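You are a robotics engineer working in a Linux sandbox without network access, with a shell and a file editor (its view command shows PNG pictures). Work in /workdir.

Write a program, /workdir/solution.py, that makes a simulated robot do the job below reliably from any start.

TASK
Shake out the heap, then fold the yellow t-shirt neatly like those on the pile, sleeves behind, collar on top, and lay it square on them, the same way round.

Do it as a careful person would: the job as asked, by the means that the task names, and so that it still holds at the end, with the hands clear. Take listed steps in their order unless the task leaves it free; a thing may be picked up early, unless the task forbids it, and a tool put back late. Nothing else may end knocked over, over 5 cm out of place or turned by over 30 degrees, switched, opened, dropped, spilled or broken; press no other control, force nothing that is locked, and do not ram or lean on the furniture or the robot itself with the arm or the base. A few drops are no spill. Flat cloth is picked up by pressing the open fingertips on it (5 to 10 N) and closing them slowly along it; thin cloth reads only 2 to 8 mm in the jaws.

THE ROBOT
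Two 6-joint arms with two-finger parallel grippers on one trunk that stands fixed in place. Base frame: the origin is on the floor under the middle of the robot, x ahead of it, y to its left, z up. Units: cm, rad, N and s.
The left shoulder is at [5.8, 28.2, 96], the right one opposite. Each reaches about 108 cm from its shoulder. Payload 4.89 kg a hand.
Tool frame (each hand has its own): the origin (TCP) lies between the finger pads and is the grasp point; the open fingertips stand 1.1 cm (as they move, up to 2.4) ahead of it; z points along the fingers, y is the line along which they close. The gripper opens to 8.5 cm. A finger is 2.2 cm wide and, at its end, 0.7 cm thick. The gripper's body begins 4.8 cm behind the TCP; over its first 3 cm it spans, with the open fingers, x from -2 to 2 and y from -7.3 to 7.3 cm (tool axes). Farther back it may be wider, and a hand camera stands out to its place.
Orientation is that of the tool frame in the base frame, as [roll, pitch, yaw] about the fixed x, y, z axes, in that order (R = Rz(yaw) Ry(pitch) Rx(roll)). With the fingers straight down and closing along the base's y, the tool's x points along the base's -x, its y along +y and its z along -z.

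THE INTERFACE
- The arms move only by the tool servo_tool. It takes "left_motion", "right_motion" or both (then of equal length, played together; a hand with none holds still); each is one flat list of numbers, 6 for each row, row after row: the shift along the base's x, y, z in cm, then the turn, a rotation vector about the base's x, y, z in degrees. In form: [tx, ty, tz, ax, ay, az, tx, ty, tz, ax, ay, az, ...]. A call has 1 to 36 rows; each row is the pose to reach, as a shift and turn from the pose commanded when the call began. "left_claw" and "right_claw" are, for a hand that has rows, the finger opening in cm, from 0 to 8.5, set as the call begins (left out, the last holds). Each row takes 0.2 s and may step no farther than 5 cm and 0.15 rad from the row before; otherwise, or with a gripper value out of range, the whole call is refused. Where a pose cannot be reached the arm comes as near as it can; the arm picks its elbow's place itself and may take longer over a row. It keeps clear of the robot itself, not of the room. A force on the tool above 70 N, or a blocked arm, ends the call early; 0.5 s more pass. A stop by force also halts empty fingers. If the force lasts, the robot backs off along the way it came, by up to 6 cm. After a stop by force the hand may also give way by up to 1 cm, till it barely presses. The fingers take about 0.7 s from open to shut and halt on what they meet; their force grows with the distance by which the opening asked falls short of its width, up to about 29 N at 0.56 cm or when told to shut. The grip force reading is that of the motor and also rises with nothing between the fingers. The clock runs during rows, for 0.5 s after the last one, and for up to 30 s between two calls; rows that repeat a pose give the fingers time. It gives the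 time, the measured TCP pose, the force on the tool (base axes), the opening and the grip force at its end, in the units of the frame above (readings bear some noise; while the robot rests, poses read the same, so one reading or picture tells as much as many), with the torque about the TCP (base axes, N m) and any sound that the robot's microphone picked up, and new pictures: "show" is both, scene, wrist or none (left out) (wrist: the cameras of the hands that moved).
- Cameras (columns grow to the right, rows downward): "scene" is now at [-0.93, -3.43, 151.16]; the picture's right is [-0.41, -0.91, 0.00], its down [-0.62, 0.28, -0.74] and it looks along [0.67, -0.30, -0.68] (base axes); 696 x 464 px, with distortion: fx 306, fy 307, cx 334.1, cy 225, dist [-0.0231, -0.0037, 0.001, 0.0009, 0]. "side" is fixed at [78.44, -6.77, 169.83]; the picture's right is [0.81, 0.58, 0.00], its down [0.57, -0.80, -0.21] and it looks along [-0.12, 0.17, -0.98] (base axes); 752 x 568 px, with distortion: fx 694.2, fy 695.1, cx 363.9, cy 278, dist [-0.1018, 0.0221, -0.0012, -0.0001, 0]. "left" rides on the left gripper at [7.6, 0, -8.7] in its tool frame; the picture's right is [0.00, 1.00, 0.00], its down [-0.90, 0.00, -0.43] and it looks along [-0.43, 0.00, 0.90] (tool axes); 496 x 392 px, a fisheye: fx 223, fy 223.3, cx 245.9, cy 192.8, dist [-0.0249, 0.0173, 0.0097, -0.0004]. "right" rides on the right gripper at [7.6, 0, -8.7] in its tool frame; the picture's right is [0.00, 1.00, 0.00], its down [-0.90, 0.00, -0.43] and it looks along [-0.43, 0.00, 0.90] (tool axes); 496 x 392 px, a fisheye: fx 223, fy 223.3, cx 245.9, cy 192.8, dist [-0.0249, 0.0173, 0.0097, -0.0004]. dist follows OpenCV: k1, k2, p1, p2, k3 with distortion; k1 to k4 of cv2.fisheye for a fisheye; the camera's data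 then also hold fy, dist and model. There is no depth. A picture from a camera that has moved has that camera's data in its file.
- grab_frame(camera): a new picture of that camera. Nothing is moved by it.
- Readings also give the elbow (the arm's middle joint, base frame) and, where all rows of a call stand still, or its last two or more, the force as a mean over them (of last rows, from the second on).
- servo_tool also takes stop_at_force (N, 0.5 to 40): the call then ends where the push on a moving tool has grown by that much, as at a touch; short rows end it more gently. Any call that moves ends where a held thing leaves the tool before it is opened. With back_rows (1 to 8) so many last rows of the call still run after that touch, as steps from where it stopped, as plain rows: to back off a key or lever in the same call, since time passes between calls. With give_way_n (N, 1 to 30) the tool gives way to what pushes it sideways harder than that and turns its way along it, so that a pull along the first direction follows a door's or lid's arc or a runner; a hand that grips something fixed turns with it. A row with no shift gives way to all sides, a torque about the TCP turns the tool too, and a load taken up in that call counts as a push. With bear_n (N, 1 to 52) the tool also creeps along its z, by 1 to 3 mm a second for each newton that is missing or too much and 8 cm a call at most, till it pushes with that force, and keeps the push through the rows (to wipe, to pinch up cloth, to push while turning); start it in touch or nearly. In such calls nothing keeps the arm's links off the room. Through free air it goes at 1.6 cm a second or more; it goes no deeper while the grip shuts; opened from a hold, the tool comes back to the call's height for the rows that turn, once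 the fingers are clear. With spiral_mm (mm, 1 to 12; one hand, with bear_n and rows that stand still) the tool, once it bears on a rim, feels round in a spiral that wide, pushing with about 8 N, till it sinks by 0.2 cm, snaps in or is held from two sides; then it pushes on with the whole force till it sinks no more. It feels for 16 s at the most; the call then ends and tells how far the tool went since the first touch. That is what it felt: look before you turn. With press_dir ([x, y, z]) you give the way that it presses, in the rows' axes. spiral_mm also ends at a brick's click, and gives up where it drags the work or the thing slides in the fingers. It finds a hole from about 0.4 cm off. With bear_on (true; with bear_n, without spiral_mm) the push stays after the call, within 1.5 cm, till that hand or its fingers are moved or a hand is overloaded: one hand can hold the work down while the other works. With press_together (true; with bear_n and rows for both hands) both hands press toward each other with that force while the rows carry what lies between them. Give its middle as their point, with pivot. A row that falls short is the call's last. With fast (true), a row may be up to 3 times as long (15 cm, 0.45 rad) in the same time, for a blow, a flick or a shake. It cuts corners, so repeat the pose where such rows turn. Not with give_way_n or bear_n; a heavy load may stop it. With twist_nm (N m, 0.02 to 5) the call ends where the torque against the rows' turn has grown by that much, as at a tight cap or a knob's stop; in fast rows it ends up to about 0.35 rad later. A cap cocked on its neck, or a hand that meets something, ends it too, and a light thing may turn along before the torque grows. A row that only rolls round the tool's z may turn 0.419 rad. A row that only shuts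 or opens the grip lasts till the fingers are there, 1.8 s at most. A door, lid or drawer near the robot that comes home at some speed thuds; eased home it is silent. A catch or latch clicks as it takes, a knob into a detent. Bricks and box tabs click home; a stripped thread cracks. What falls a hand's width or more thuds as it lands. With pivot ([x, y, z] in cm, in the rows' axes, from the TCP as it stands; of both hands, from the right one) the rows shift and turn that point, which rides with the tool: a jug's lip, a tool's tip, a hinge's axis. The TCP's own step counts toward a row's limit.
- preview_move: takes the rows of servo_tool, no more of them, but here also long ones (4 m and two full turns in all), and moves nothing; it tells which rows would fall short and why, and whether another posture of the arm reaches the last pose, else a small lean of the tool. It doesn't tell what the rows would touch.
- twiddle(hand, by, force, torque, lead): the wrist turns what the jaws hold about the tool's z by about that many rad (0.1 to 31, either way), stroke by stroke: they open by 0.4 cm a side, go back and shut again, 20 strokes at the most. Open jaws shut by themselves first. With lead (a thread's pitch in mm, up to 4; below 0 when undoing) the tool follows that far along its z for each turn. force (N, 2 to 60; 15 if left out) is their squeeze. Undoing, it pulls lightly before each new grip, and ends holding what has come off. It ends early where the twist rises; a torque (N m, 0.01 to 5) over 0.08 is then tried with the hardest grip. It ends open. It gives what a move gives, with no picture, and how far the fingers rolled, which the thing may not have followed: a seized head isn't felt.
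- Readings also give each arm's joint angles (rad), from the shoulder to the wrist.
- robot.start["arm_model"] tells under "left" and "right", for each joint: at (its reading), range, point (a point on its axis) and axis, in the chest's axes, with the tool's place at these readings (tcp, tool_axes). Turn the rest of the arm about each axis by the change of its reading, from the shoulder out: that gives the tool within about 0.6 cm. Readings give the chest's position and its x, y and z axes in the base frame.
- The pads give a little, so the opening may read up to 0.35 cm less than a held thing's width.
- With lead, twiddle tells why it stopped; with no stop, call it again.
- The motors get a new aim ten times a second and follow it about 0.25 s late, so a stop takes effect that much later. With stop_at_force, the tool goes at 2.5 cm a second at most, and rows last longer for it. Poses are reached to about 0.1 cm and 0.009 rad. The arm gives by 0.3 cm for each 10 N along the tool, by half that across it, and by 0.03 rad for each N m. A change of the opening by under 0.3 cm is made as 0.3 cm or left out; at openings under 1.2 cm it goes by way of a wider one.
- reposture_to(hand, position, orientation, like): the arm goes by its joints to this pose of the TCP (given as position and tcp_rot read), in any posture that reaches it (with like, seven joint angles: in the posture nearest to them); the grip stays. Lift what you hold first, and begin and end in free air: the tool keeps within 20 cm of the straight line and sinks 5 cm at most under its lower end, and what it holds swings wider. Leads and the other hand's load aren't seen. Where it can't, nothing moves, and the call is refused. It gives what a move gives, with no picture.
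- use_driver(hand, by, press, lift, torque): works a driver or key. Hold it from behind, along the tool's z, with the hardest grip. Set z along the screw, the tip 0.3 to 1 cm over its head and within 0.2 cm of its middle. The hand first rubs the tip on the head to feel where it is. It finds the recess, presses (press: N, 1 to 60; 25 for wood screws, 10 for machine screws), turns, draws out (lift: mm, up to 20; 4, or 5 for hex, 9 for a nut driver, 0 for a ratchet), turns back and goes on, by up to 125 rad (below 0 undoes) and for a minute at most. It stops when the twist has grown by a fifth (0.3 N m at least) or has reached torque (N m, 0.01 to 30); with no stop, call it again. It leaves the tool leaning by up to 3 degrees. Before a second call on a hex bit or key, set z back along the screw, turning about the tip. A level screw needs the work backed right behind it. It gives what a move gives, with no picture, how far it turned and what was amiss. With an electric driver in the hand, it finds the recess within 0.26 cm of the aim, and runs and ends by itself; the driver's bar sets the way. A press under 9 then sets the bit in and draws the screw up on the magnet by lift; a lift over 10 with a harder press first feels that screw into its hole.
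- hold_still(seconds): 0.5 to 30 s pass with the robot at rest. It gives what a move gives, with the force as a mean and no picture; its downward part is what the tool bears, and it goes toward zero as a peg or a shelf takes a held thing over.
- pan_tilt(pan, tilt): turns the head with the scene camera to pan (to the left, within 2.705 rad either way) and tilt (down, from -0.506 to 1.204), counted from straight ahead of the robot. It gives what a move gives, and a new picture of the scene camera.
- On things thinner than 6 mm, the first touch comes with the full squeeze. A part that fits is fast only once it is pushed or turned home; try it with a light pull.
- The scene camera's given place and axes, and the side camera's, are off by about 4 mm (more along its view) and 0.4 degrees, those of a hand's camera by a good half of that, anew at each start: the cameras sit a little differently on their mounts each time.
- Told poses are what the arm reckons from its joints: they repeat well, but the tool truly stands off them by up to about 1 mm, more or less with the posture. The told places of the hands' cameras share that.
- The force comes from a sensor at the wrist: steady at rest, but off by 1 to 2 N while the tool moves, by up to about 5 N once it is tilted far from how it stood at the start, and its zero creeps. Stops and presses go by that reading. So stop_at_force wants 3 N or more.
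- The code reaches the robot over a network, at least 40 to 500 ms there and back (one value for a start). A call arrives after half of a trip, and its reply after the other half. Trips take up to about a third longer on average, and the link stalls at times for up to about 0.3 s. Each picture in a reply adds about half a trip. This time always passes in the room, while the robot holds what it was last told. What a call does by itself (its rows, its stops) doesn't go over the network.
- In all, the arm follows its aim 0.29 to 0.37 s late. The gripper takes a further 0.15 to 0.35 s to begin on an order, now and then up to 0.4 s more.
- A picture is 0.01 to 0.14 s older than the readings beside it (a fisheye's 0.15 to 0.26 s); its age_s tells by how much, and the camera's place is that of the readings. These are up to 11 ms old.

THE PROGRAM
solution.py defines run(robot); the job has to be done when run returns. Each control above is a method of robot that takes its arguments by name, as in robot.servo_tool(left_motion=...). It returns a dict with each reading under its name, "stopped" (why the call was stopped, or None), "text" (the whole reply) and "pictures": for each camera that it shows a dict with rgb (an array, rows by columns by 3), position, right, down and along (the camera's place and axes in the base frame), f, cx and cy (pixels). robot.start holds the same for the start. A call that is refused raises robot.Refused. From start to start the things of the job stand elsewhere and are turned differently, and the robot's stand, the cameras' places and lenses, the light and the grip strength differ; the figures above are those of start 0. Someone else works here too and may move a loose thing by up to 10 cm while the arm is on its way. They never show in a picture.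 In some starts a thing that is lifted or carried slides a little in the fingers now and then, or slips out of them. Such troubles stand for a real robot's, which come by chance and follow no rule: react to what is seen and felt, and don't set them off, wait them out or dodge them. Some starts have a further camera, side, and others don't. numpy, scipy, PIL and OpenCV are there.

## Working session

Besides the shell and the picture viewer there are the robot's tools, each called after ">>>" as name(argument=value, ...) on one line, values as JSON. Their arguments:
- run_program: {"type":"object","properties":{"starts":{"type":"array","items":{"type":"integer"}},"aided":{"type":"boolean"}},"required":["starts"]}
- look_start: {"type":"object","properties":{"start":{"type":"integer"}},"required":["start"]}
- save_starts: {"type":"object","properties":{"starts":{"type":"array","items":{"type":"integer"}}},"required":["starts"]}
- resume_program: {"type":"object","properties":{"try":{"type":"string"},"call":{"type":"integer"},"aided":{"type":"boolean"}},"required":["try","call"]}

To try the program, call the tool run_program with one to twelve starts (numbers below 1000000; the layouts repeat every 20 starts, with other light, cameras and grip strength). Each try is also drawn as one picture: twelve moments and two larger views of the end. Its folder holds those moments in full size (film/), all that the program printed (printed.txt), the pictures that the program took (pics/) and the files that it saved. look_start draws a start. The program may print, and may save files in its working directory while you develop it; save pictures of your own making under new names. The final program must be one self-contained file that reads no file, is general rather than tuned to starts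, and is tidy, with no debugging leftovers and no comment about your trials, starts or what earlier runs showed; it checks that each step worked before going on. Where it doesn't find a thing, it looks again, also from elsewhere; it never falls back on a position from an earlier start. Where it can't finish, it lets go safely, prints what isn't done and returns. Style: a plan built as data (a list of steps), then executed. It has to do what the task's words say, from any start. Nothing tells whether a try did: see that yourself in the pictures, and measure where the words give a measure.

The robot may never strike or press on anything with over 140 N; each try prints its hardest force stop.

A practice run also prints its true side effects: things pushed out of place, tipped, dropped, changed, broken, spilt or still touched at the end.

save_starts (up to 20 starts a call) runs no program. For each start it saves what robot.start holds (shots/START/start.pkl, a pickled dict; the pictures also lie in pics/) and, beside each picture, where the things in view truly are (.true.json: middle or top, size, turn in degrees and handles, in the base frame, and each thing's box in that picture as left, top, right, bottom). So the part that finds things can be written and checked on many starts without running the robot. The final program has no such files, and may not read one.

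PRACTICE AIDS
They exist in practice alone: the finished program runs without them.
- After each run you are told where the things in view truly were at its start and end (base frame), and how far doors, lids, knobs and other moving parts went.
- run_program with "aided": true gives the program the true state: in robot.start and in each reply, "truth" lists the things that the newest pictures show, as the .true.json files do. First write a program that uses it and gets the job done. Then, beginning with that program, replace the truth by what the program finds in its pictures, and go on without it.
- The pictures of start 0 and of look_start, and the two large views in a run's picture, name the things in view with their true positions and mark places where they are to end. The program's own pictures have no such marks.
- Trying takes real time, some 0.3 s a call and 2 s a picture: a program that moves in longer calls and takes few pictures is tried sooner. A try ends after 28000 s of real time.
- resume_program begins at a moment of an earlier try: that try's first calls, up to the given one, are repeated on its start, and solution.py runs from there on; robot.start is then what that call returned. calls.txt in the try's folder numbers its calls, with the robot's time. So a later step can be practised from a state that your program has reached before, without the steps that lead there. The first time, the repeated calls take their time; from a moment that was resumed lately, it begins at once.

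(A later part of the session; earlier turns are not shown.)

```bash
cd /workdir; cat src/f_act.py devx.py solution.py
```

```text
# ---------------------------------------------------------------- handling cloth

PRESS = 7.0
HOLDING = 0.12


def reach_radius(height, most_lean):
    """How far from its base an arm gets at a height above its shoulder."""
    lean = np.radians(LEANS[LEANS <= most_lean])
    rise = height + HAND_LENGTH * np.cos(lean) - WRIST_LINK * np.sin(lean)
    wrist = np.sqrt(np.maximum((UPPER_ARM + FOREARM - 1) ** 2 - rise ** 2, 0)) + WRIST_LINK * np.cos(lean)
    return (np.hypot(wrist, WRIST_OFFSET) + HAND_LENGTH * np.sin(lean)).max()


def spaced(polygon, gap, closed=True):
    """Points evenly along a polygon's edges."""
    corners = np.vstack([polygon, polygon[:1]]) if closed else np.asarray(polygon)
    run = np.concatenate([[0], np.cumsum(length(np.diff(corners, axis=0)))])
    marks = np.linspace(0, run[-1], max(int(run[-1] / gap), 3), endpoint=not closed)
    return np.stack([np.interp(marks, run, corners[:, k]) for k in range(2)], 1)


class Hands:
    """Pinching, lifting, shaking and laying down cloth."""

    def __init__(self, body):
        self.body = body

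    @property
    def room(self):
        return self.body.room

    def spare(self, hand, points, height=2.5, most_lean=32.0):
        """How well a hand reaches points at a height above the table."""
        base = self.body.arms[hand].base
        radius = length(points - base[:2])
        farthest = reach_radius(self.room.height + height - base[2], most_lean)
        return np.minimum(farthest - radius, radius - 33)

    def pinch_pose(self, hand, point, closing, stiff=1.0, floor=None):
        """The pose whose fingertips touch a point and close along a heading, or nearly so."""
        arm = self.body.arms[hand]
        floor = self.room.height if floor is None else floor
        azimuth = arm.azimuth(point)
        yaw = azimuth + wrap(closing + 90 - azimuth, 180)
        pose = self.body.stance(hand, [*point, floor + 2.9], yaw, stiff)
        pose[:2] -= 1.6 * np.sin(np.radians(pose[4])) * heading(pose[3])
        return pose

    def above(self, poses, rise):
        return {hand: self.body.arms[hand].least_lean(pose + [0, 0, rise, 0, 0]) for hand, pose in poses.items()}

    def pinch(self, poses, opening=4.0):
        """From just above, presses the open fingertips on the cloth and closes them along it."""
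        body = self.body
        bias = np.mean([body.state[hand + "_ft_force"][2] for hand in poses])
        press = dict(bear_n=float(np.clip(PRESS + bias, 3, 12)), press_dir=[0, 0, -1])
        body.go({hand: [pose] for hand, pose in poses.items()}, step=3.5, claw=opening)
        body.stay(poses, rows=2, **press)
        body.stay(poses, claw=0.0, **press)

    def check_grip(self, hands):
        if any(self.body.width(hand) < HOLDING for hand in hands):
            raise Setback("the cloth is not in the fingers")

    def let_go(self, hands, opening=4.5, rise=9.0):
        self.body.stay(hands, claw=opening)
        self.body.go({hand: [pose] for hand, pose in self.above(self.body.poses(hands), rise).items()})

    def hold_poses(self, grip, centre, angle, span, height, stiff=0.3):
        """Poses of the hands that hold cloth: `angle` is the heading from the right one to the left."""
        poses = {}
        for hand, twist in grip.items():
            point = centre + self.body.arms[hand].side * span / 2 * heading(angle)
            poses[hand] = self.body.stance(hand, [*point, self.room.height + height], angle + twist, stiff)
        return poses

    def places(self, hands, span, drop, shape, sides=(1, -1)):
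        """Where hanging cloth can be laid out, the roomiest first.

        `shape` is its outline, along the line of the hands and down from it. Each place
        is (room, centre of the hands at the end, their angle, side to which the cloth trails)."""
        room = self.room
        xs, ys = np.arange(room.front + 4, room.back - 6, 2.0), np.arange(room.right + 4, room.left, 2.0)
        centres = np.stack(np.meshgrid(xs, ys), -1).reshape(-1, 2)
        grid = Grid([(room.front + room.back) / 2, (room.right + room.left) / 2], 110, 1)
        free = room.free(grid.points)
        outline = spaced(shape, 3.5)
        found = []
        for angle in (np.arange(30, 121, 7.5) if len(hands) == 2 else np.arange(-180, 180, 10.0)):
            for side in sides:
                line, trail = heading(angle), side * across(heading(angle))
                reach = []
                for hand in hands:
                    ends = centres + self.body.arms[hand].side * span / 2 * line
                    reach += [self.spare(hand, ends, 4.0, 40.0), self.spare(hand, ends + trail * drop, drop + 3, 85.0),
                              room.back - 7 - np.maximum(ends, ends + trail * drop)[:, 0]]
                if len(hands) == 1:
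                    tips = [centres, centres + trail * drop]
                    near, far = tips if trail @ heading(75.0) > 0 else tips[::-1]
                    reach += [self.spare("right", near) - 5, self.spare("left", far) - 3,
                              np.full(len(centres), 25 * (abs(trail @ heading(70.0)) - 0.6))]
                reach = np.min(reach, 0) + 1.5
                good = reach > 0
                if good.any():
                    points = centres[good, None] + outline[:, :1] * line + outline[:, 1:] * trail
                    score = np.minimum(grid.at(free, points).min(1), reach[good])
                    found += [(score[i], centres[good][i], angle, side) for i in np.argsort(-score)[:4]]
        return sorted(found, key=lambda place: -place[0])

    def laying_keys(self, grip, span, drop, place):
        """Key poses that trail hanging cloth onto the table, from over its middle on."""
        _, centre, angle, side = place
        trail = side * across(heading(angle))
        course = [(drop / 2, drop + 9, 0.3), (drop + 2, drop + 5, 0.3), (drop * 0.55, drop * 0.62 + 3, 0.3),
                  (5.0, 8.0, 0.8), (0.0, 4.0, 0.8)]
        return [self.hold_poses(grip, centre + back * trail, angle, span, height, stiff)
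                for back, height, stiff in course]

    def choose_place(self, grip, span, drop, shape, sides=(1, -1)):
        best = None
        for place in self.places(list(grip), span, drop, shape, sides)[:24]:
            if best is not None and place[0] < best[0]:
                break
            keys = self.laying_keys(grip, span, drop, place)
            begin = {**{hand: self.body.parked(hand) for hand in HANDS}, **keys[0]}
            margin = self.body.margin(self.body.route(by_hand(keys[1:]), begin), begin)
            worth = place[0] + 10 * min(margin, 0)
            if best is None or worth > best[0]:
                best = worth, place, keys
        if best is None:
            raise Setback("there is no room to lay the shirt out")
        return best

    def shake(self, hands, way):
        poses = self.body.poses(hands)
        swing = np.array([*(way * 7), -9, 0, 0])
        beats = [1, 2, 1, 0, 1, 2, 1, 0, 1, 0, 0]
        self.body.play({hand: np.array([pose + k * swing * [1, 1, 0.6, 0, 0] for k in beats])
                        for hand, pose in poses.items()}, fast=True)

    def pull_taut(self, most):
        """Moves the hands apart till the cloth between them is taut; gives their distance."""
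        body = self.body
        poses = body.poses()
        line = poses["left"][:2] - poses["right"][:2]
        shift = np.array([*unit(line), 0, 0, 0])
        slack = max(most - length(line), 1.0)
        keys = {hand: [body.arms[hand].least_lean(pose + body.arms[hand].side * shift * slack / 2)]
                for hand, pose in poses.items()}
        body.play(body.route(keys, step=max(slack / 2 / 35, 0.45)), stop_at_force=3.5)
        return length(body.pose("left")[:2] - body.pose("right")[:2])


def by_hand(keys):
    return {hand: [key[hand] for key in keys] for hand in keys[0]}

import time,os,json,pickle,sys,traceback
src=''.join(open('/workdir/src/'+f).read() for f in sorted(os.listdir('/workdir/src')) if f.endswith('.py'))
if os.path.basename(os.getcwd())[:1].isdigit(): open('core.py','w').write(src)
exec(compile(src,'core.py','exec'))
LAY=json.load(open('/workdir/layouts.json'))
def log(*a):
    with open('log.txt','a') as f: print(*a,file=f)
def start_no(): return int(''.join(c for c in os.getcwd().split('start')[-1].split('_')[0] if c.isdigit()))
class Spy:
    def __init__(s,robot):
        s._r=robot; s.start=robot.start; s.Refused=robot.Refused; s.n=0; s.t0=time.time(); s.truth=robot.start.get('truth'); s.q=robot.start
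    def shirt(s):
        x=[t for t in s.truth or [] if t['name']=='yellow t-shirt']; return x[0] if x else None
    def __getattr__(s,name):
        def f(**kw):
            t=time.time(); r=getattr(s._r,name)(**kw); s.n+=1
            if 'left_position' in r: s.q=r
            if r.get('truth'): s.truth=r['truth']
            q=s.q; T=s.shirt()
            o={k:v for k,v in kw.items() if 'motion' not in k and k!='press_dir'}
            log(f"#{s.n} {name[:5]} {max([len(v)//6 for k,v in kw.items() if 'motion' in k]+[0])} {o} w{time.time()-s.t0:.0f} t{q['t']} {r['stopped'] or ''}",*[f"|{h[0]} {np.round(q[h+'_position'],1).tolist()} F{q[h+'_ft_force']} w{q[h+'_width']}" for h in HANDS if h+'_motion' in kw],
                *[l for l in r['text'].split('\n') if ':' not in l[:22] and not l.startswith(('left joints','right joints')) or 'short' in l][:2])
            if T and r.get('truth'): log('      own',T['own_corners'],'neck',T['neck'],'open',T['lies_open'],'top',T['top_z'])
            return r
        return f
def true_room(k):
    l=LAY[str(k%20)]; r=Room(74.0,l['xb']-81,l['xb']-1,l['ye'],l['ye']+110)
    r.pile=dict(board=np.array([l['px'],l['py']]),yaw=l['yaw'],board_size=np.array([29.,24]),top=79.0); return r
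def dev_look(b,spy,c,tag,z=121):
    p=b.stance('left',[c[0]+1,c[1],z],0,stiff=5)
    r=b.transit({'left':p,'right':b.parked('right')},claw=8.5,rest=1,show='wrist')
    g=Grid(c,45,4); im,seen=g.view(r['pictures']['left'],74.5)
    cv2.imwrite(f'top_{tag}.png',im[:,:,::-1]); pickle.dump((r['pictures']['left'],spy.truth,c),open(f'top_{tag}.pkl','wb'))
    f=cv2.GaussianBlur(im.astype(np.float32),(0,0),0.7)+4
    m=(f[...,2]/f[...,1]<0.58)&(f[...,1]>0.65*f[...,0])&(f[...,0]>35)&seen&(b.room.off_pile(g.points)>0.5)&(b.room.inside(g.points)>-1)
    m=ndimage.binary_fill_holes(ndimage.binary_closing(m,iterations=2)); lab,n=ndimage.label(m)
    m=lab==1+np.argmax(ndimage.sum(m,lab,range(1,n+1)))
    return g,m
def inset(g,m,p,d=2.2):
    P=g.points[m]; q=P[length(P-p)<5].mean(0); u=unit(q-p); return p+u*d,bearing(u)
def box(span,drop,over=2): return np.array([(-span/2-over,-2),(span/2+over,-2),(span/2+over,drop),(-span/2-over,drop)])
def drape(H,hand,p,closing):
    b=H.body; pose=H.pinch_pose(hand,p,closing,0.5); other=[h for h in HANDS if h!=hand][0]
    shape=np.array([(-3,-2),(3,-2),(11,35),(6,52),(-6,52),(-11,35)])
    pl=H.places([hand],0,50,shape,(1,))[0]
    grip={hand:b.arms[hand].azimuth(pl[1])-pl[2]}
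    keys=H.laying_keys(grip,0,50,pl); log('drape',pl)
    b.transit({**H.above({hand:pose},12),other:b.parked(other)},claw=4.0)
    H.pinch({hand:pose})
    b.go({hand:[H.above({hand:pose},15)[hand],b.stance(hand,[*(0.7*pose[:2]+0.3*keys[0][hand][:2]),74+50],pose[3],0.3),keys[0][hand]]})
    H.check_grip([hand]); H.shake([hand],unit(b.arms[hand].base[:2]-keys[0][hand][:2]))
    b.go(by_hand(keys[1:2]),step=3.5,rest=2); b.go(by_hand(keys[2:]),step=3.5); H.let_go([hand])
    return pl[1]+across(heading(pl[2]))*25
def pick_pair(H,P,C):
    best=None
    for o in ((0,1),(1,0)):
        poses={h:H.pinch_pose(h,P[i],C[i],0.5) for h,i in zip(HANDS,o)}
        a=bearing(P[o[0]]-P[o[1]])
        m=min(H.body.margin({h:np.array([p,H.above({h:p},15)[h]]) for h,p in poses.items()}),0.2)-abs(wrap(a-70))/100*(abs(wrap(a-70))>80)-abs(wrap(a-70))/1000
        if best is None or m>best[0]: best=m,poses,a
    return best
def spread(H,poses,angle,span,drop,shape=None,sides=(1,-1),opening=4.0):
    b=H.body; grip={h:p[3]-angle for h,p in poses.items()}
    d0=length(poses['left'][:2]-poses['right'][:2]); span=max(span,d0)
    sh=lambda s: box(s,drop,0) if shape is None else shape
    w,pl,keys=H.choose_place(grip,span,drop,sh(span),sides); log('spread',d0,w,pl)
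    b.transit(H.above(poses,10),claw=opening); H.pinch(poses,opening)
    c0=(poses['left'][:2]+poses['right'][:2])/2; c1=(keys[0]['left'][:2]+keys[0]['right'][:2])/2
    way=[H.above(poses,12),H.hold_poses(grip,0.7*c0+0.3*c1,angle+0.3*(pl[2]-angle),d0-2,drop+5),H.hold_poses(grip,c1,pl[2],d0-2,drop+9)]
    log('margin',b.margin(b.route(by_hand(way))))
    b.go(by_hand(way)); H.check_grip(HANDS)
    span=H.pull_taut(60)-1.5; log('span',span)
    w,pl,keys=H.choose_place(grip,span,drop,sh(span),sides); log('spread2',w,pl)
    b.go(by_hand(keys[:1]))
    H.shake(HANDS,-pl[3]*across(heading(pl[2])))
    b.go(by_hand(keys[1:2]),step=3.5,rest=2,show='scene'); b.go(by_hand(keys[2:]),step=3.5); H.let_go(HANDS)
    return pl[1]+pl[3]*across(heading(pl[2]))*drop*0.45
exec(open('/workdir/devx.py').read())
def run(robot):
    spy=Spy(robot); k=start_no(); b=Body(spy); b.room=true_room(k); H=Hands(b); T=spy.shirt(); c=np.array(T['centre'][:2])
    try:
        b.call('pan_tilt',pan=0.45,tilt=0.55)
        g,m=dev_look(b,spy,c,0,110)
        p=np.array(T['own_corners'][2] if k<120 else T['neck'])[:2]; u=unit(c-p)
        c=drape(H,'left',p+u*1.2,bearing(u)+90)
        for it in range(1,5):
            g,m=dev_look(b,spy,c,it); T=spy.shirt(); own=np.array(T['own_corners'])[:,:2]; O=g.outline(m); dep=g.depth(m)
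            log('== it',it,'area',m.sum()/16,'open',T['lies_open'])
            if T['lies_open']>0.93: break
            ch=None
            if it>1:
                ok=[g.at(dep,own[i][None])[0]<1.5 and min(length(own[i]-own[j]) for j in range(4) if j!=i)>6 for i in range(4)]
                for (i,j),sp,dr in (((0,1),31,44),((0,3),30,41),((1,2),30,41),((2,3),46,32)):
                    if ok[i] and ok[j] and length(own[i]-own[j])>17:
                        Q=[inset(g,m,own[q],2.6) for q in (i,j)]; ln=bearing(own[i]-own[j])
                        cl={0:[ln,ln],1:[ln+90,ln+90],2:[Q[0][1],Q[1][1]]}[k%3]
                        r=pick_pair(H,[q[0] for q in Q],cl); log('pair',i,j,r[0],cl,r[1])
                        if r[0]>-0.3: ch=r,sp,dr; break
            if ch is None:
                D=length(O[::3,None]-O[None,::3]); i,j=np.unravel_index(D.argmax(),D.shape)
                if it>1:
                    n=across(unit(O[3*i]-O[3*j])); far=np.argmax(abs((O[::3]-(O[3*i]+O[3*j])/2)@n)); prs=[(i,far),(j,far)]
                else: prs=[(i,j)]
                rs=[]
                for pr in prs:
                    Q=[inset(g,m,O[3*q],1.8) for q in pr]; rs.append(pick_pair(H,[q[0] for q in Q],[q[1]+90 for q in Q]))
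                r=max(rs,key=lambda r:r[0]); log('ends',r[0],r[1]); ch=r,(48 if it==1 else 35),(33 if it==1 else 42)
            c=spread(H,ch[0][1],ch[0][2],ch[1],ch[2])
        else: dev_look(b,spy,c,5)
    except Exception as e:
        log(traceback.format_exc()); print('ERR',e); b.call('grab_frame',camera='scene')
```

>>> run_program(starts=[100,101,102,104,106,111,127,132,137,139,136,123], aided=true)

```text
start 100: the program ran to its end; ended at 107 s after 39 calls; force stops 0; side effects: none; picture: runs/005_start100/film.png
truly, at the start (base frame, cm): yellow t-shirt middle [81.3, -6.7, 77.5], its own corners (two of the hem, then the upper outer ends) [[81.1, 1.3, 74.2], [83.6, -6.2, 74.2], [71.6, -9.4, 74.1], [87.9, 0.0, 74.3]], the middle of its top edge [77.0, -16.5, 74.2], 18% lying open; folded yellow t-shirt middle [48.5, 13.1, 77.9], turned -88.0 degrees; folded yellow t-shirt middle [49.4, 13.7, 75.8], turned -90.0 degrees; shirt board middle [49.0, 13.4, 74.4], turned -89.0 degrees
truly, at the end (base frame, cm): yellow t-shirt middle [66.3, 52.3, 74.5], its own corners (two of the hem, then the upper outer ends) [[54.4, 78.8, 74.9], [37.5, 48.8, 74.9], [63.8, 32.3, 74.5], [84.3, 61.4, 74.1]], the middle of its top edge [85.6, 41.8, 74.2], 92% lying open; folded yellow t-shirt middle [49.4, 13.7, 75.8], turned -90.0 degrees; shirt board middle [49.0, 13.4, 74.4], turned -89.0 degrees; folded yellow t-shirt middle [48.5, 13.1, 77.9], turned -88.0 degrees
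ERR a move fell short

start 101: the program ran to its end; ended at 208 s after 65 calls; force stops 0; side effects: none; picture: runs/005_start101/film.png
truly, at the start (base frame, cm): yellow t-shirt middle [77.6, -9.1, 77.5], its own corners (two of the hem, then the upper outer ends) [[77.1, -1.1, 74.2], [79.9, -8.5, 74.2], [68.0, -12.1, 74.1], [84.0, -2.2, 74.3]], the middle of its top edge [73.7, -19.0, 74.2], 18% lying open; folded yellow t-shirt middle [48.2, 10.4, 77.9], turned -86.0 degrees; folded yellow t-shirt middle [49.4, 11.2, 75.8], turned -89.0 degrees; shirt board middle [48.8, 10.8, 74.4], turned -87.0 degrees
truly, at the end (base frame, cm): yellow t-shirt middle [67.3, 44.2, 74.9], its own corners (two of the hem, then the upper outer ends) [[88.1, 49.3, 75.1], [74.3, 26.5, 75.1], [48.5, 31.6, 74.9], [63.4, 63.0, 76.0]], the middle of its top edge [50.7, 53.2, 74.2], 65% lying open

start 102: the program ran to its end; ended at 176 s after 55 calls; force stops 0; side effects: none; picture: runs/005_start102/film.png
truly, at the start (base frame, cm): yellow t-shirt middle [73.2, -1.3, 77.5], its own corners (two of the hem, then the upper outer ends) [[75.1, 6.5, 74.2], [75.6, -1.4, 74.2], [63.1, -1.3, 74.1], [81.3, 3.4, 74.3]], the middle of its top edge [66.5, -9.6, 74.2], 18% lying open; folded yellow t-shirt middle [40.3, 12.3, 77.9], turned -90.0 degrees; folded yellow t-shirt middle [41.2, 12.5, 75.8], turned -93.0 degrees; shirt board middle [40.9, 12.5, 74.4], turned -92.0 degrees
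truly, at the end (base frame, cm): yellow t-shirt middle [49.9, 54.8, 74.7], its own corners (two of the hem, then the upper outer ends) [[76.9, 63.1, 74.2], [62.7, 35.6, 74.2], [39.6, 40.6, 76.8], [45.8, 81.4, 75.1]], the middle of its top edge [46.3, 55.1, 76.3], 70% lying open; folded yellow t-shirt middle [40.3, 12.3, 77.9], turned -90.0 degrees; folded yellow t-shirt middle [41.2, 12.5, 75.8], turned -93.0 degrees; shirt board middle [40.9, 12.5, 74.4], turned -92.0 degrees
ERR row 1 steps farther than a row can; nothing moved

start 104: the program ran to its end; ended at 205 s after 65 calls; force stops 0; side effects: none; picture: runs/005_start104/film.png
truly, at the start (base frame, cm): yellow t-shirt middle [75.7, -11.2, 77.5], its own corners (two of the hem, then the upper outer ends) [[73.0, -3.7, 74.2], [77.7, -10.0, 74.2], [67.2, -16.7, 74.1], [79.9, -2.9, 74.3]], the middle of its top edge [74.6, -21.8, 74.2], 18% lying open; folded yellow t-shirt middle [41.1, -0.6, 77.9], turned -91.0 degrees; folded yellow t-shirt middle [42.0, -0.4, 75.8], turned -94.0 degrees; shirt board middle [41.7, -0.4, 74.4], turned -92.0 degrees
truly, at the end (base frame, cm): yellow t-shirt middle [68.5, 46.0, 74.8], its own corners (two of the hem, then the upper outer ends) [[43.4, 60.7, 74.2], [48.1, 29.2, 74.2], [80.1, 21.4, 75.0], [79.4, 66.4, 74.1]], the middle of its top edge [81.5, 48.6, 74.2], 79% lying open

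start 106: the program ran to its end; ended at 187 s after 65 calls; force stops 0; side effects: none; picture: runs/005_start106/film.png
truly, at the start (base frame, cm): yellow t-shirt middle [82.2, -8.9, 77.5], its own corners (two of the hem, then the upper outer ends) [[82.2, -1.0, 74.2], [84.6, -8.5, 74.2], [72.4, -11.3, 74.1], [89.1, -2.5, 74.3]], the middle of its top edge [77.6, -18.5, 74.2], 18% lying open; folded yellow t-shirt middle [51.4, 5.1, 77.9], turned -94.0 degrees; folded yellow t-shirt middle [52.3, 5.0, 75.8], turned -96.0 degrees; shirt board middle [52.0, 5.3, 74.4], turned -95.0 degrees
truly, at the end (base frame, cm): yellow t-shirt middle [70.8, 42.9, 74.5], its own corners (two of the hem, then the upper outer ends) [[100.0, 47.0, 74.7], [85.2, 15.5, 74.4], [53.2, 31.5, 74.8], [70.4, 62.9, 74.1]], the middle of its top edge [51.4, 53.6, 74.2], 93% lying open

start 111: the program ran to its end; ended at 192 s after 65 calls; force stops 0; side effects: none; picture: runs/005_start111/film.png
truly, at the start (base frame, cm): yellow t-shirt middle [81.6, -7.7, 77.5], its own corners (two of the hem, then the upper outer ends) [[80.4, 0.2, 74.2], [83.9, -6.9, 74.2], [72.3, -11.5, 74.1], [87.4, -0.2, 74.3]], the middle of its top edge [78.6, -17.9, 74.2], 18% lying open; folded yellow t-shirt middle [46.3, 1.7, 77.9], turned -88.0 degrees; folded yellow t-shirt middle [47.2, 2.2, 75.8], turned -90.0 degrees; shirt board middle [46.8, 1.9, 74.4], turned -89.0 degrees
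truly, at the end (base frame, cm): yellow t-shirt middle [60.1, 38.5, 74.6], its own corners (two of the hem, then the upper outer ends) [[53.0, 59.2, 74.9], [42.3, 32.1, 74.5], [58.2, 23.1, 74.6], [82.6, 54.0, 74.5]], the middle of its top edge [78.5, 28.1, 74.2], 76% lying open

start 127: the program ran to its end; ended at 206 s after 65 calls; force stops 0; side effects: none; picture: runs/005_start127/film.png
truly, at the start (base frame, cm): yellow t-shirt middle [80.1, -4.8, 77.5], its own corners (two of the hem, then the upper outer ends) [[81.2, 3.1, 74.2], [82.5, -4.7, 74.2], [70.1, -5.8, 74.1], [87.8, 0.7, 74.3]], the middle of its top edge [74.3, -13.7, 74.2], 18% lying open; folded yellow t-shirt middle [45.7, -0.8, 77.9], turned -87.0 degrees; folded yellow t-shirt middle [46.7, -0.1, 75.8], turned -90.0 degrees; shirt board middle [46.3, -0.5, 74.4], turned -88.0 degrees
truly, at the end (base frame, cm): yellow t-shirt middle [72.9, 40.1, 74.7], its own corners (two of the hem, then the upper outer ends) [[94.7, 52.5, 76.2], [82.9, 59.3, 74.2], [49.7, 53.1, 74.5], [75.4, 17.4, 74.2]], the middle of its top edge [59.1, 26.6, 74.2], 73% lying open

start 132: the program ran to its end; ended at 22 s after 8 calls; force stops 0; side effects: none; picture: runs/005_start132/film.png
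truly, at the start (base frame, cm): yellow t-shirt middle [82.8, -17.0, 77.5], its own corners (two of the hem, then the upper outer ends) [[84.6, -9.2, 74.2], [85.2, -17.1, 74.2], [72.7, -17.2, 74.1], [90.9, -12.3, 74.3]], the middle of its top edge [76.2, -25.4, 74.2], 18% lying open; folded yellow t-shirt middle [50.8, -2.9, 77.9], turned -86.0 degrees; folded yellow t-shirt middle [51.8, -2.2, 75.8], turned -89.0 degrees; shirt board middle [51.3, -2.6, 74.4], turned -88.0 degrees
truly, at the end (base frame, cm): yellow t-shirt middle [84.7, 27.3, 76.8], its own corners (two of the hem, then the upper outer ends) [[92.0, 22.3, 74.2], [85.1, 23.1, 74.1], [89.2, 35.5, 75.1], [83.0, 19.0, 75.0]], the middle of its top edge [76.5, 36.6, 74.2], 22% lying open
ERR a move was stopped: stopped in row 20 (left hand): the held thing left the tool; the commanded pose is now the measured one

start 137: the program ran to its end; ended at 116 s after 39 calls; force stops 0; side effects: none; picture: runs/005_start137/film.png
truly, at the start (base frame, cm): yellow t-shirt middle [77.1, 1.3, 77.5], its own corners (two of the hem, then the upper outer ends) [[80.3, 8.7, 74.2], [79.4, 0.8, 74.2], [67.1, 3.1, 74.1], [85.9, 4.5, 74.3]], the middle of its top edge [69.0, -5.6, 74.2], 18% lying open; folded yellow t-shirt middle [39.3, 11.5, 77.9], turned -90.0 degrees
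truly, at the end (base frame, cm): yellow t-shirt middle [53.0, 47.9, 74.8], its own corners (two of the hem, then the upper outer ends) [[72.9, 64.0, 74.1], [77.1, 34.2, 74.6], [44.3, 35.7, 74.1], [40.3, 69.4, 74.9]], the middle of its top edge [34.0, 43.5, 74.2], 79% lying open; folded yellow t-shirt middle [40.2, 11.9, 75.8], turned -92.0 degrees; folded yellow t-shirt middle [39.3, 11.5, 77.9], turned -90.0 degrees; shirt board middle [39.9, 11.8, 74.4], turned -91.0 degrees
ERR a move fell short

start 139: the program ran to its end; ended at 181 s after 65 calls; force stops 0; side effects: none; picture: runs/005_start139/film.png
truly, at the start (base frame, cm): yellow t-shirt middle [73.0, -7.3, 77.5], its own corners (two of the hem, then the upper outer ends) [[71.4, 0.5, 74.2], [75.3, -6.4, 74.2], [63.9, -11.6, 74.1], [78.4, 0.4, 74.3]], the middle of its top edge [70.5, -17.7, 74.2], 18% lying open; folded yellow t-shirt middle [41.2, 8.0, 77.9], turned -104.0 degrees; folded yellow t-shirt middle [42.2, 7.8, 75.8], turned -106.0 degrees; shirt board middle [41.8, 8.1, 74.4], turned -105.0 degrees
truly, at the end (base frame, cm): yellow t-shirt middle [56.3, 44.2, 74.7], its own corners (two of the hem, then the upper outer ends) [[45.6, 65.6, 76.5], [34.6, 39.4, 74.8], [57.9, 22.6, 74.1], [75.5, 57.5, 76.4]], the middle of its top edge [74.9, 34.6, 74.2], 77% lying open

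start 136: the program ran to its end; ended at 118 s after 40 calls; force stops 0; side effects: none; picture: runs/005_start136/film.png
truly, at the start (base frame, cm): yellow t-shirt middle [79.7, 6.8, 77.5], its own corners (two of the hem, then the upper outer ends) [[77.0, 14.3, 74.2], [81.8, 8.0, 74.2], [71.3, 1.2, 74.1], [84.0, 15.2, 74.3]], the middle of its top edge [78.7, -3.9, 74.2], 18% lying open; folded yellow t-shirt middle [48.7, 24.7, 77.9], turned -87.0 degrees; folded yellow t-shirt middle [49.6, 25.3, 75.8], turned -90.0 degrees; shirt board middle [49.2, 25.0, 74.4], turned -88.0 degrees
truly, at the end (base frame, cm): yellow t-shirt middle [65.4, 59.4, 74.5], its own corners (two of the hem, then the upper outer ends) [[85.8, 78.0, 75.4], [62.5, 84.8, 75.5], [45.6, 53.6, 74.5], [85.8, 44.2, 74.1]], the middle of its top edge [58.8, 39.7, 74.2], 85% lying open
ERR no clear way for the arms

start 123: the program ran to its end; ended at 136 s after 45 calls; force stops 0; side effects: paint tee is still touched; picture: runs/005_start123/film.png
truly, at the start (base frame, cm): yellow t-shirt middle [78.9, -8.8, 77.5], its own corners (two of the hem, then the upper outer ends) [[79.7, -0.9, 74.2], [81.2, -8.7, 74.2], [68.8, -10.1, 74.1], [86.4, -3.2, 74.3]], the middle of its top edge [73.3, -17.9, 74.2], 18% lying open; folded yellow t-shirt middle [47.0, 12.0, 77.9], turned -76.0 degrees; folded yellow t-shirt middle [48.0, 13.2, 75.8], turned -78.0 degrees; shirt board middle [47.4, 12.4, 74.4], turned -77.0 degrees
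truly, at the end (base frame, cm): yellow t-shirt middle [49.7, 56.7, 88.1], its own corners (two of the hem, then the upper outer ends) [[49.2, 79.2, 81.9], [48.7, 73.5, 102.4], [38.2, 39.2, 103.4], [67.8, 51.0, 75.1]], the middle of its top edge [45.3, 38.3, 80.1], 38% lying open; folded yellow t-shirt middle [47.0, 12.0, 77.9], turned -76.0 degrees; folded yellow t-shirt middle [48.0, 13.2, 75.8], turned -78.0 degrees; shirt board middle [47.4, 12.4, 74.4], turned -77.0 degrees
ERR a move fell short
```

```bash
cd /workdir; python3 - <<'E'
import cv2,glob,numpy as np,pickle,os
rows=[]
for d in sorted(glob.glob('runs/005_*')):
    ims=[]
    for t in range(1,6):
        f=f'{d}/top_{t}.png'
        if os.path.exists(f):
            im=cv2.imread(f); pic,tr,c=pickle.load(open(f[:-3]+'pkl','rb'))
            T=[x for x in tr if x['name']=='yellow t-shirt'][0]
            for i,p in enumerate(T['own_corners']+[T['neck']]):
                q=((np.array(c)+45-np.array(p[:2]))*4)[::-1]
                cv2.putText(im,'0123N'[i],(int(q[0])-4,int(q[1])+4),0,0.45,(0,0,255),1)
            cv2.putText(im,f"{d[-3:]} {t} {T['lies_open']}",(5,20),0,0.6,(255,0,0),2)
            im=im[20:340,20:340] if False else im
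        else: im=np.zeros((360,360,3),np.uint8)
        ims.append(im)
    rows.append(np.hstack(ims))
cv2.imwrite('tmp/a.png',np.vstack(rows[:4]));cv2.imwrite('tmp/b.png',np.vstack(rows[4:8]));cv2.imwrite('tmp/c.png',np.vstack(rows[8:]))
E
```

```text
(no output)
```

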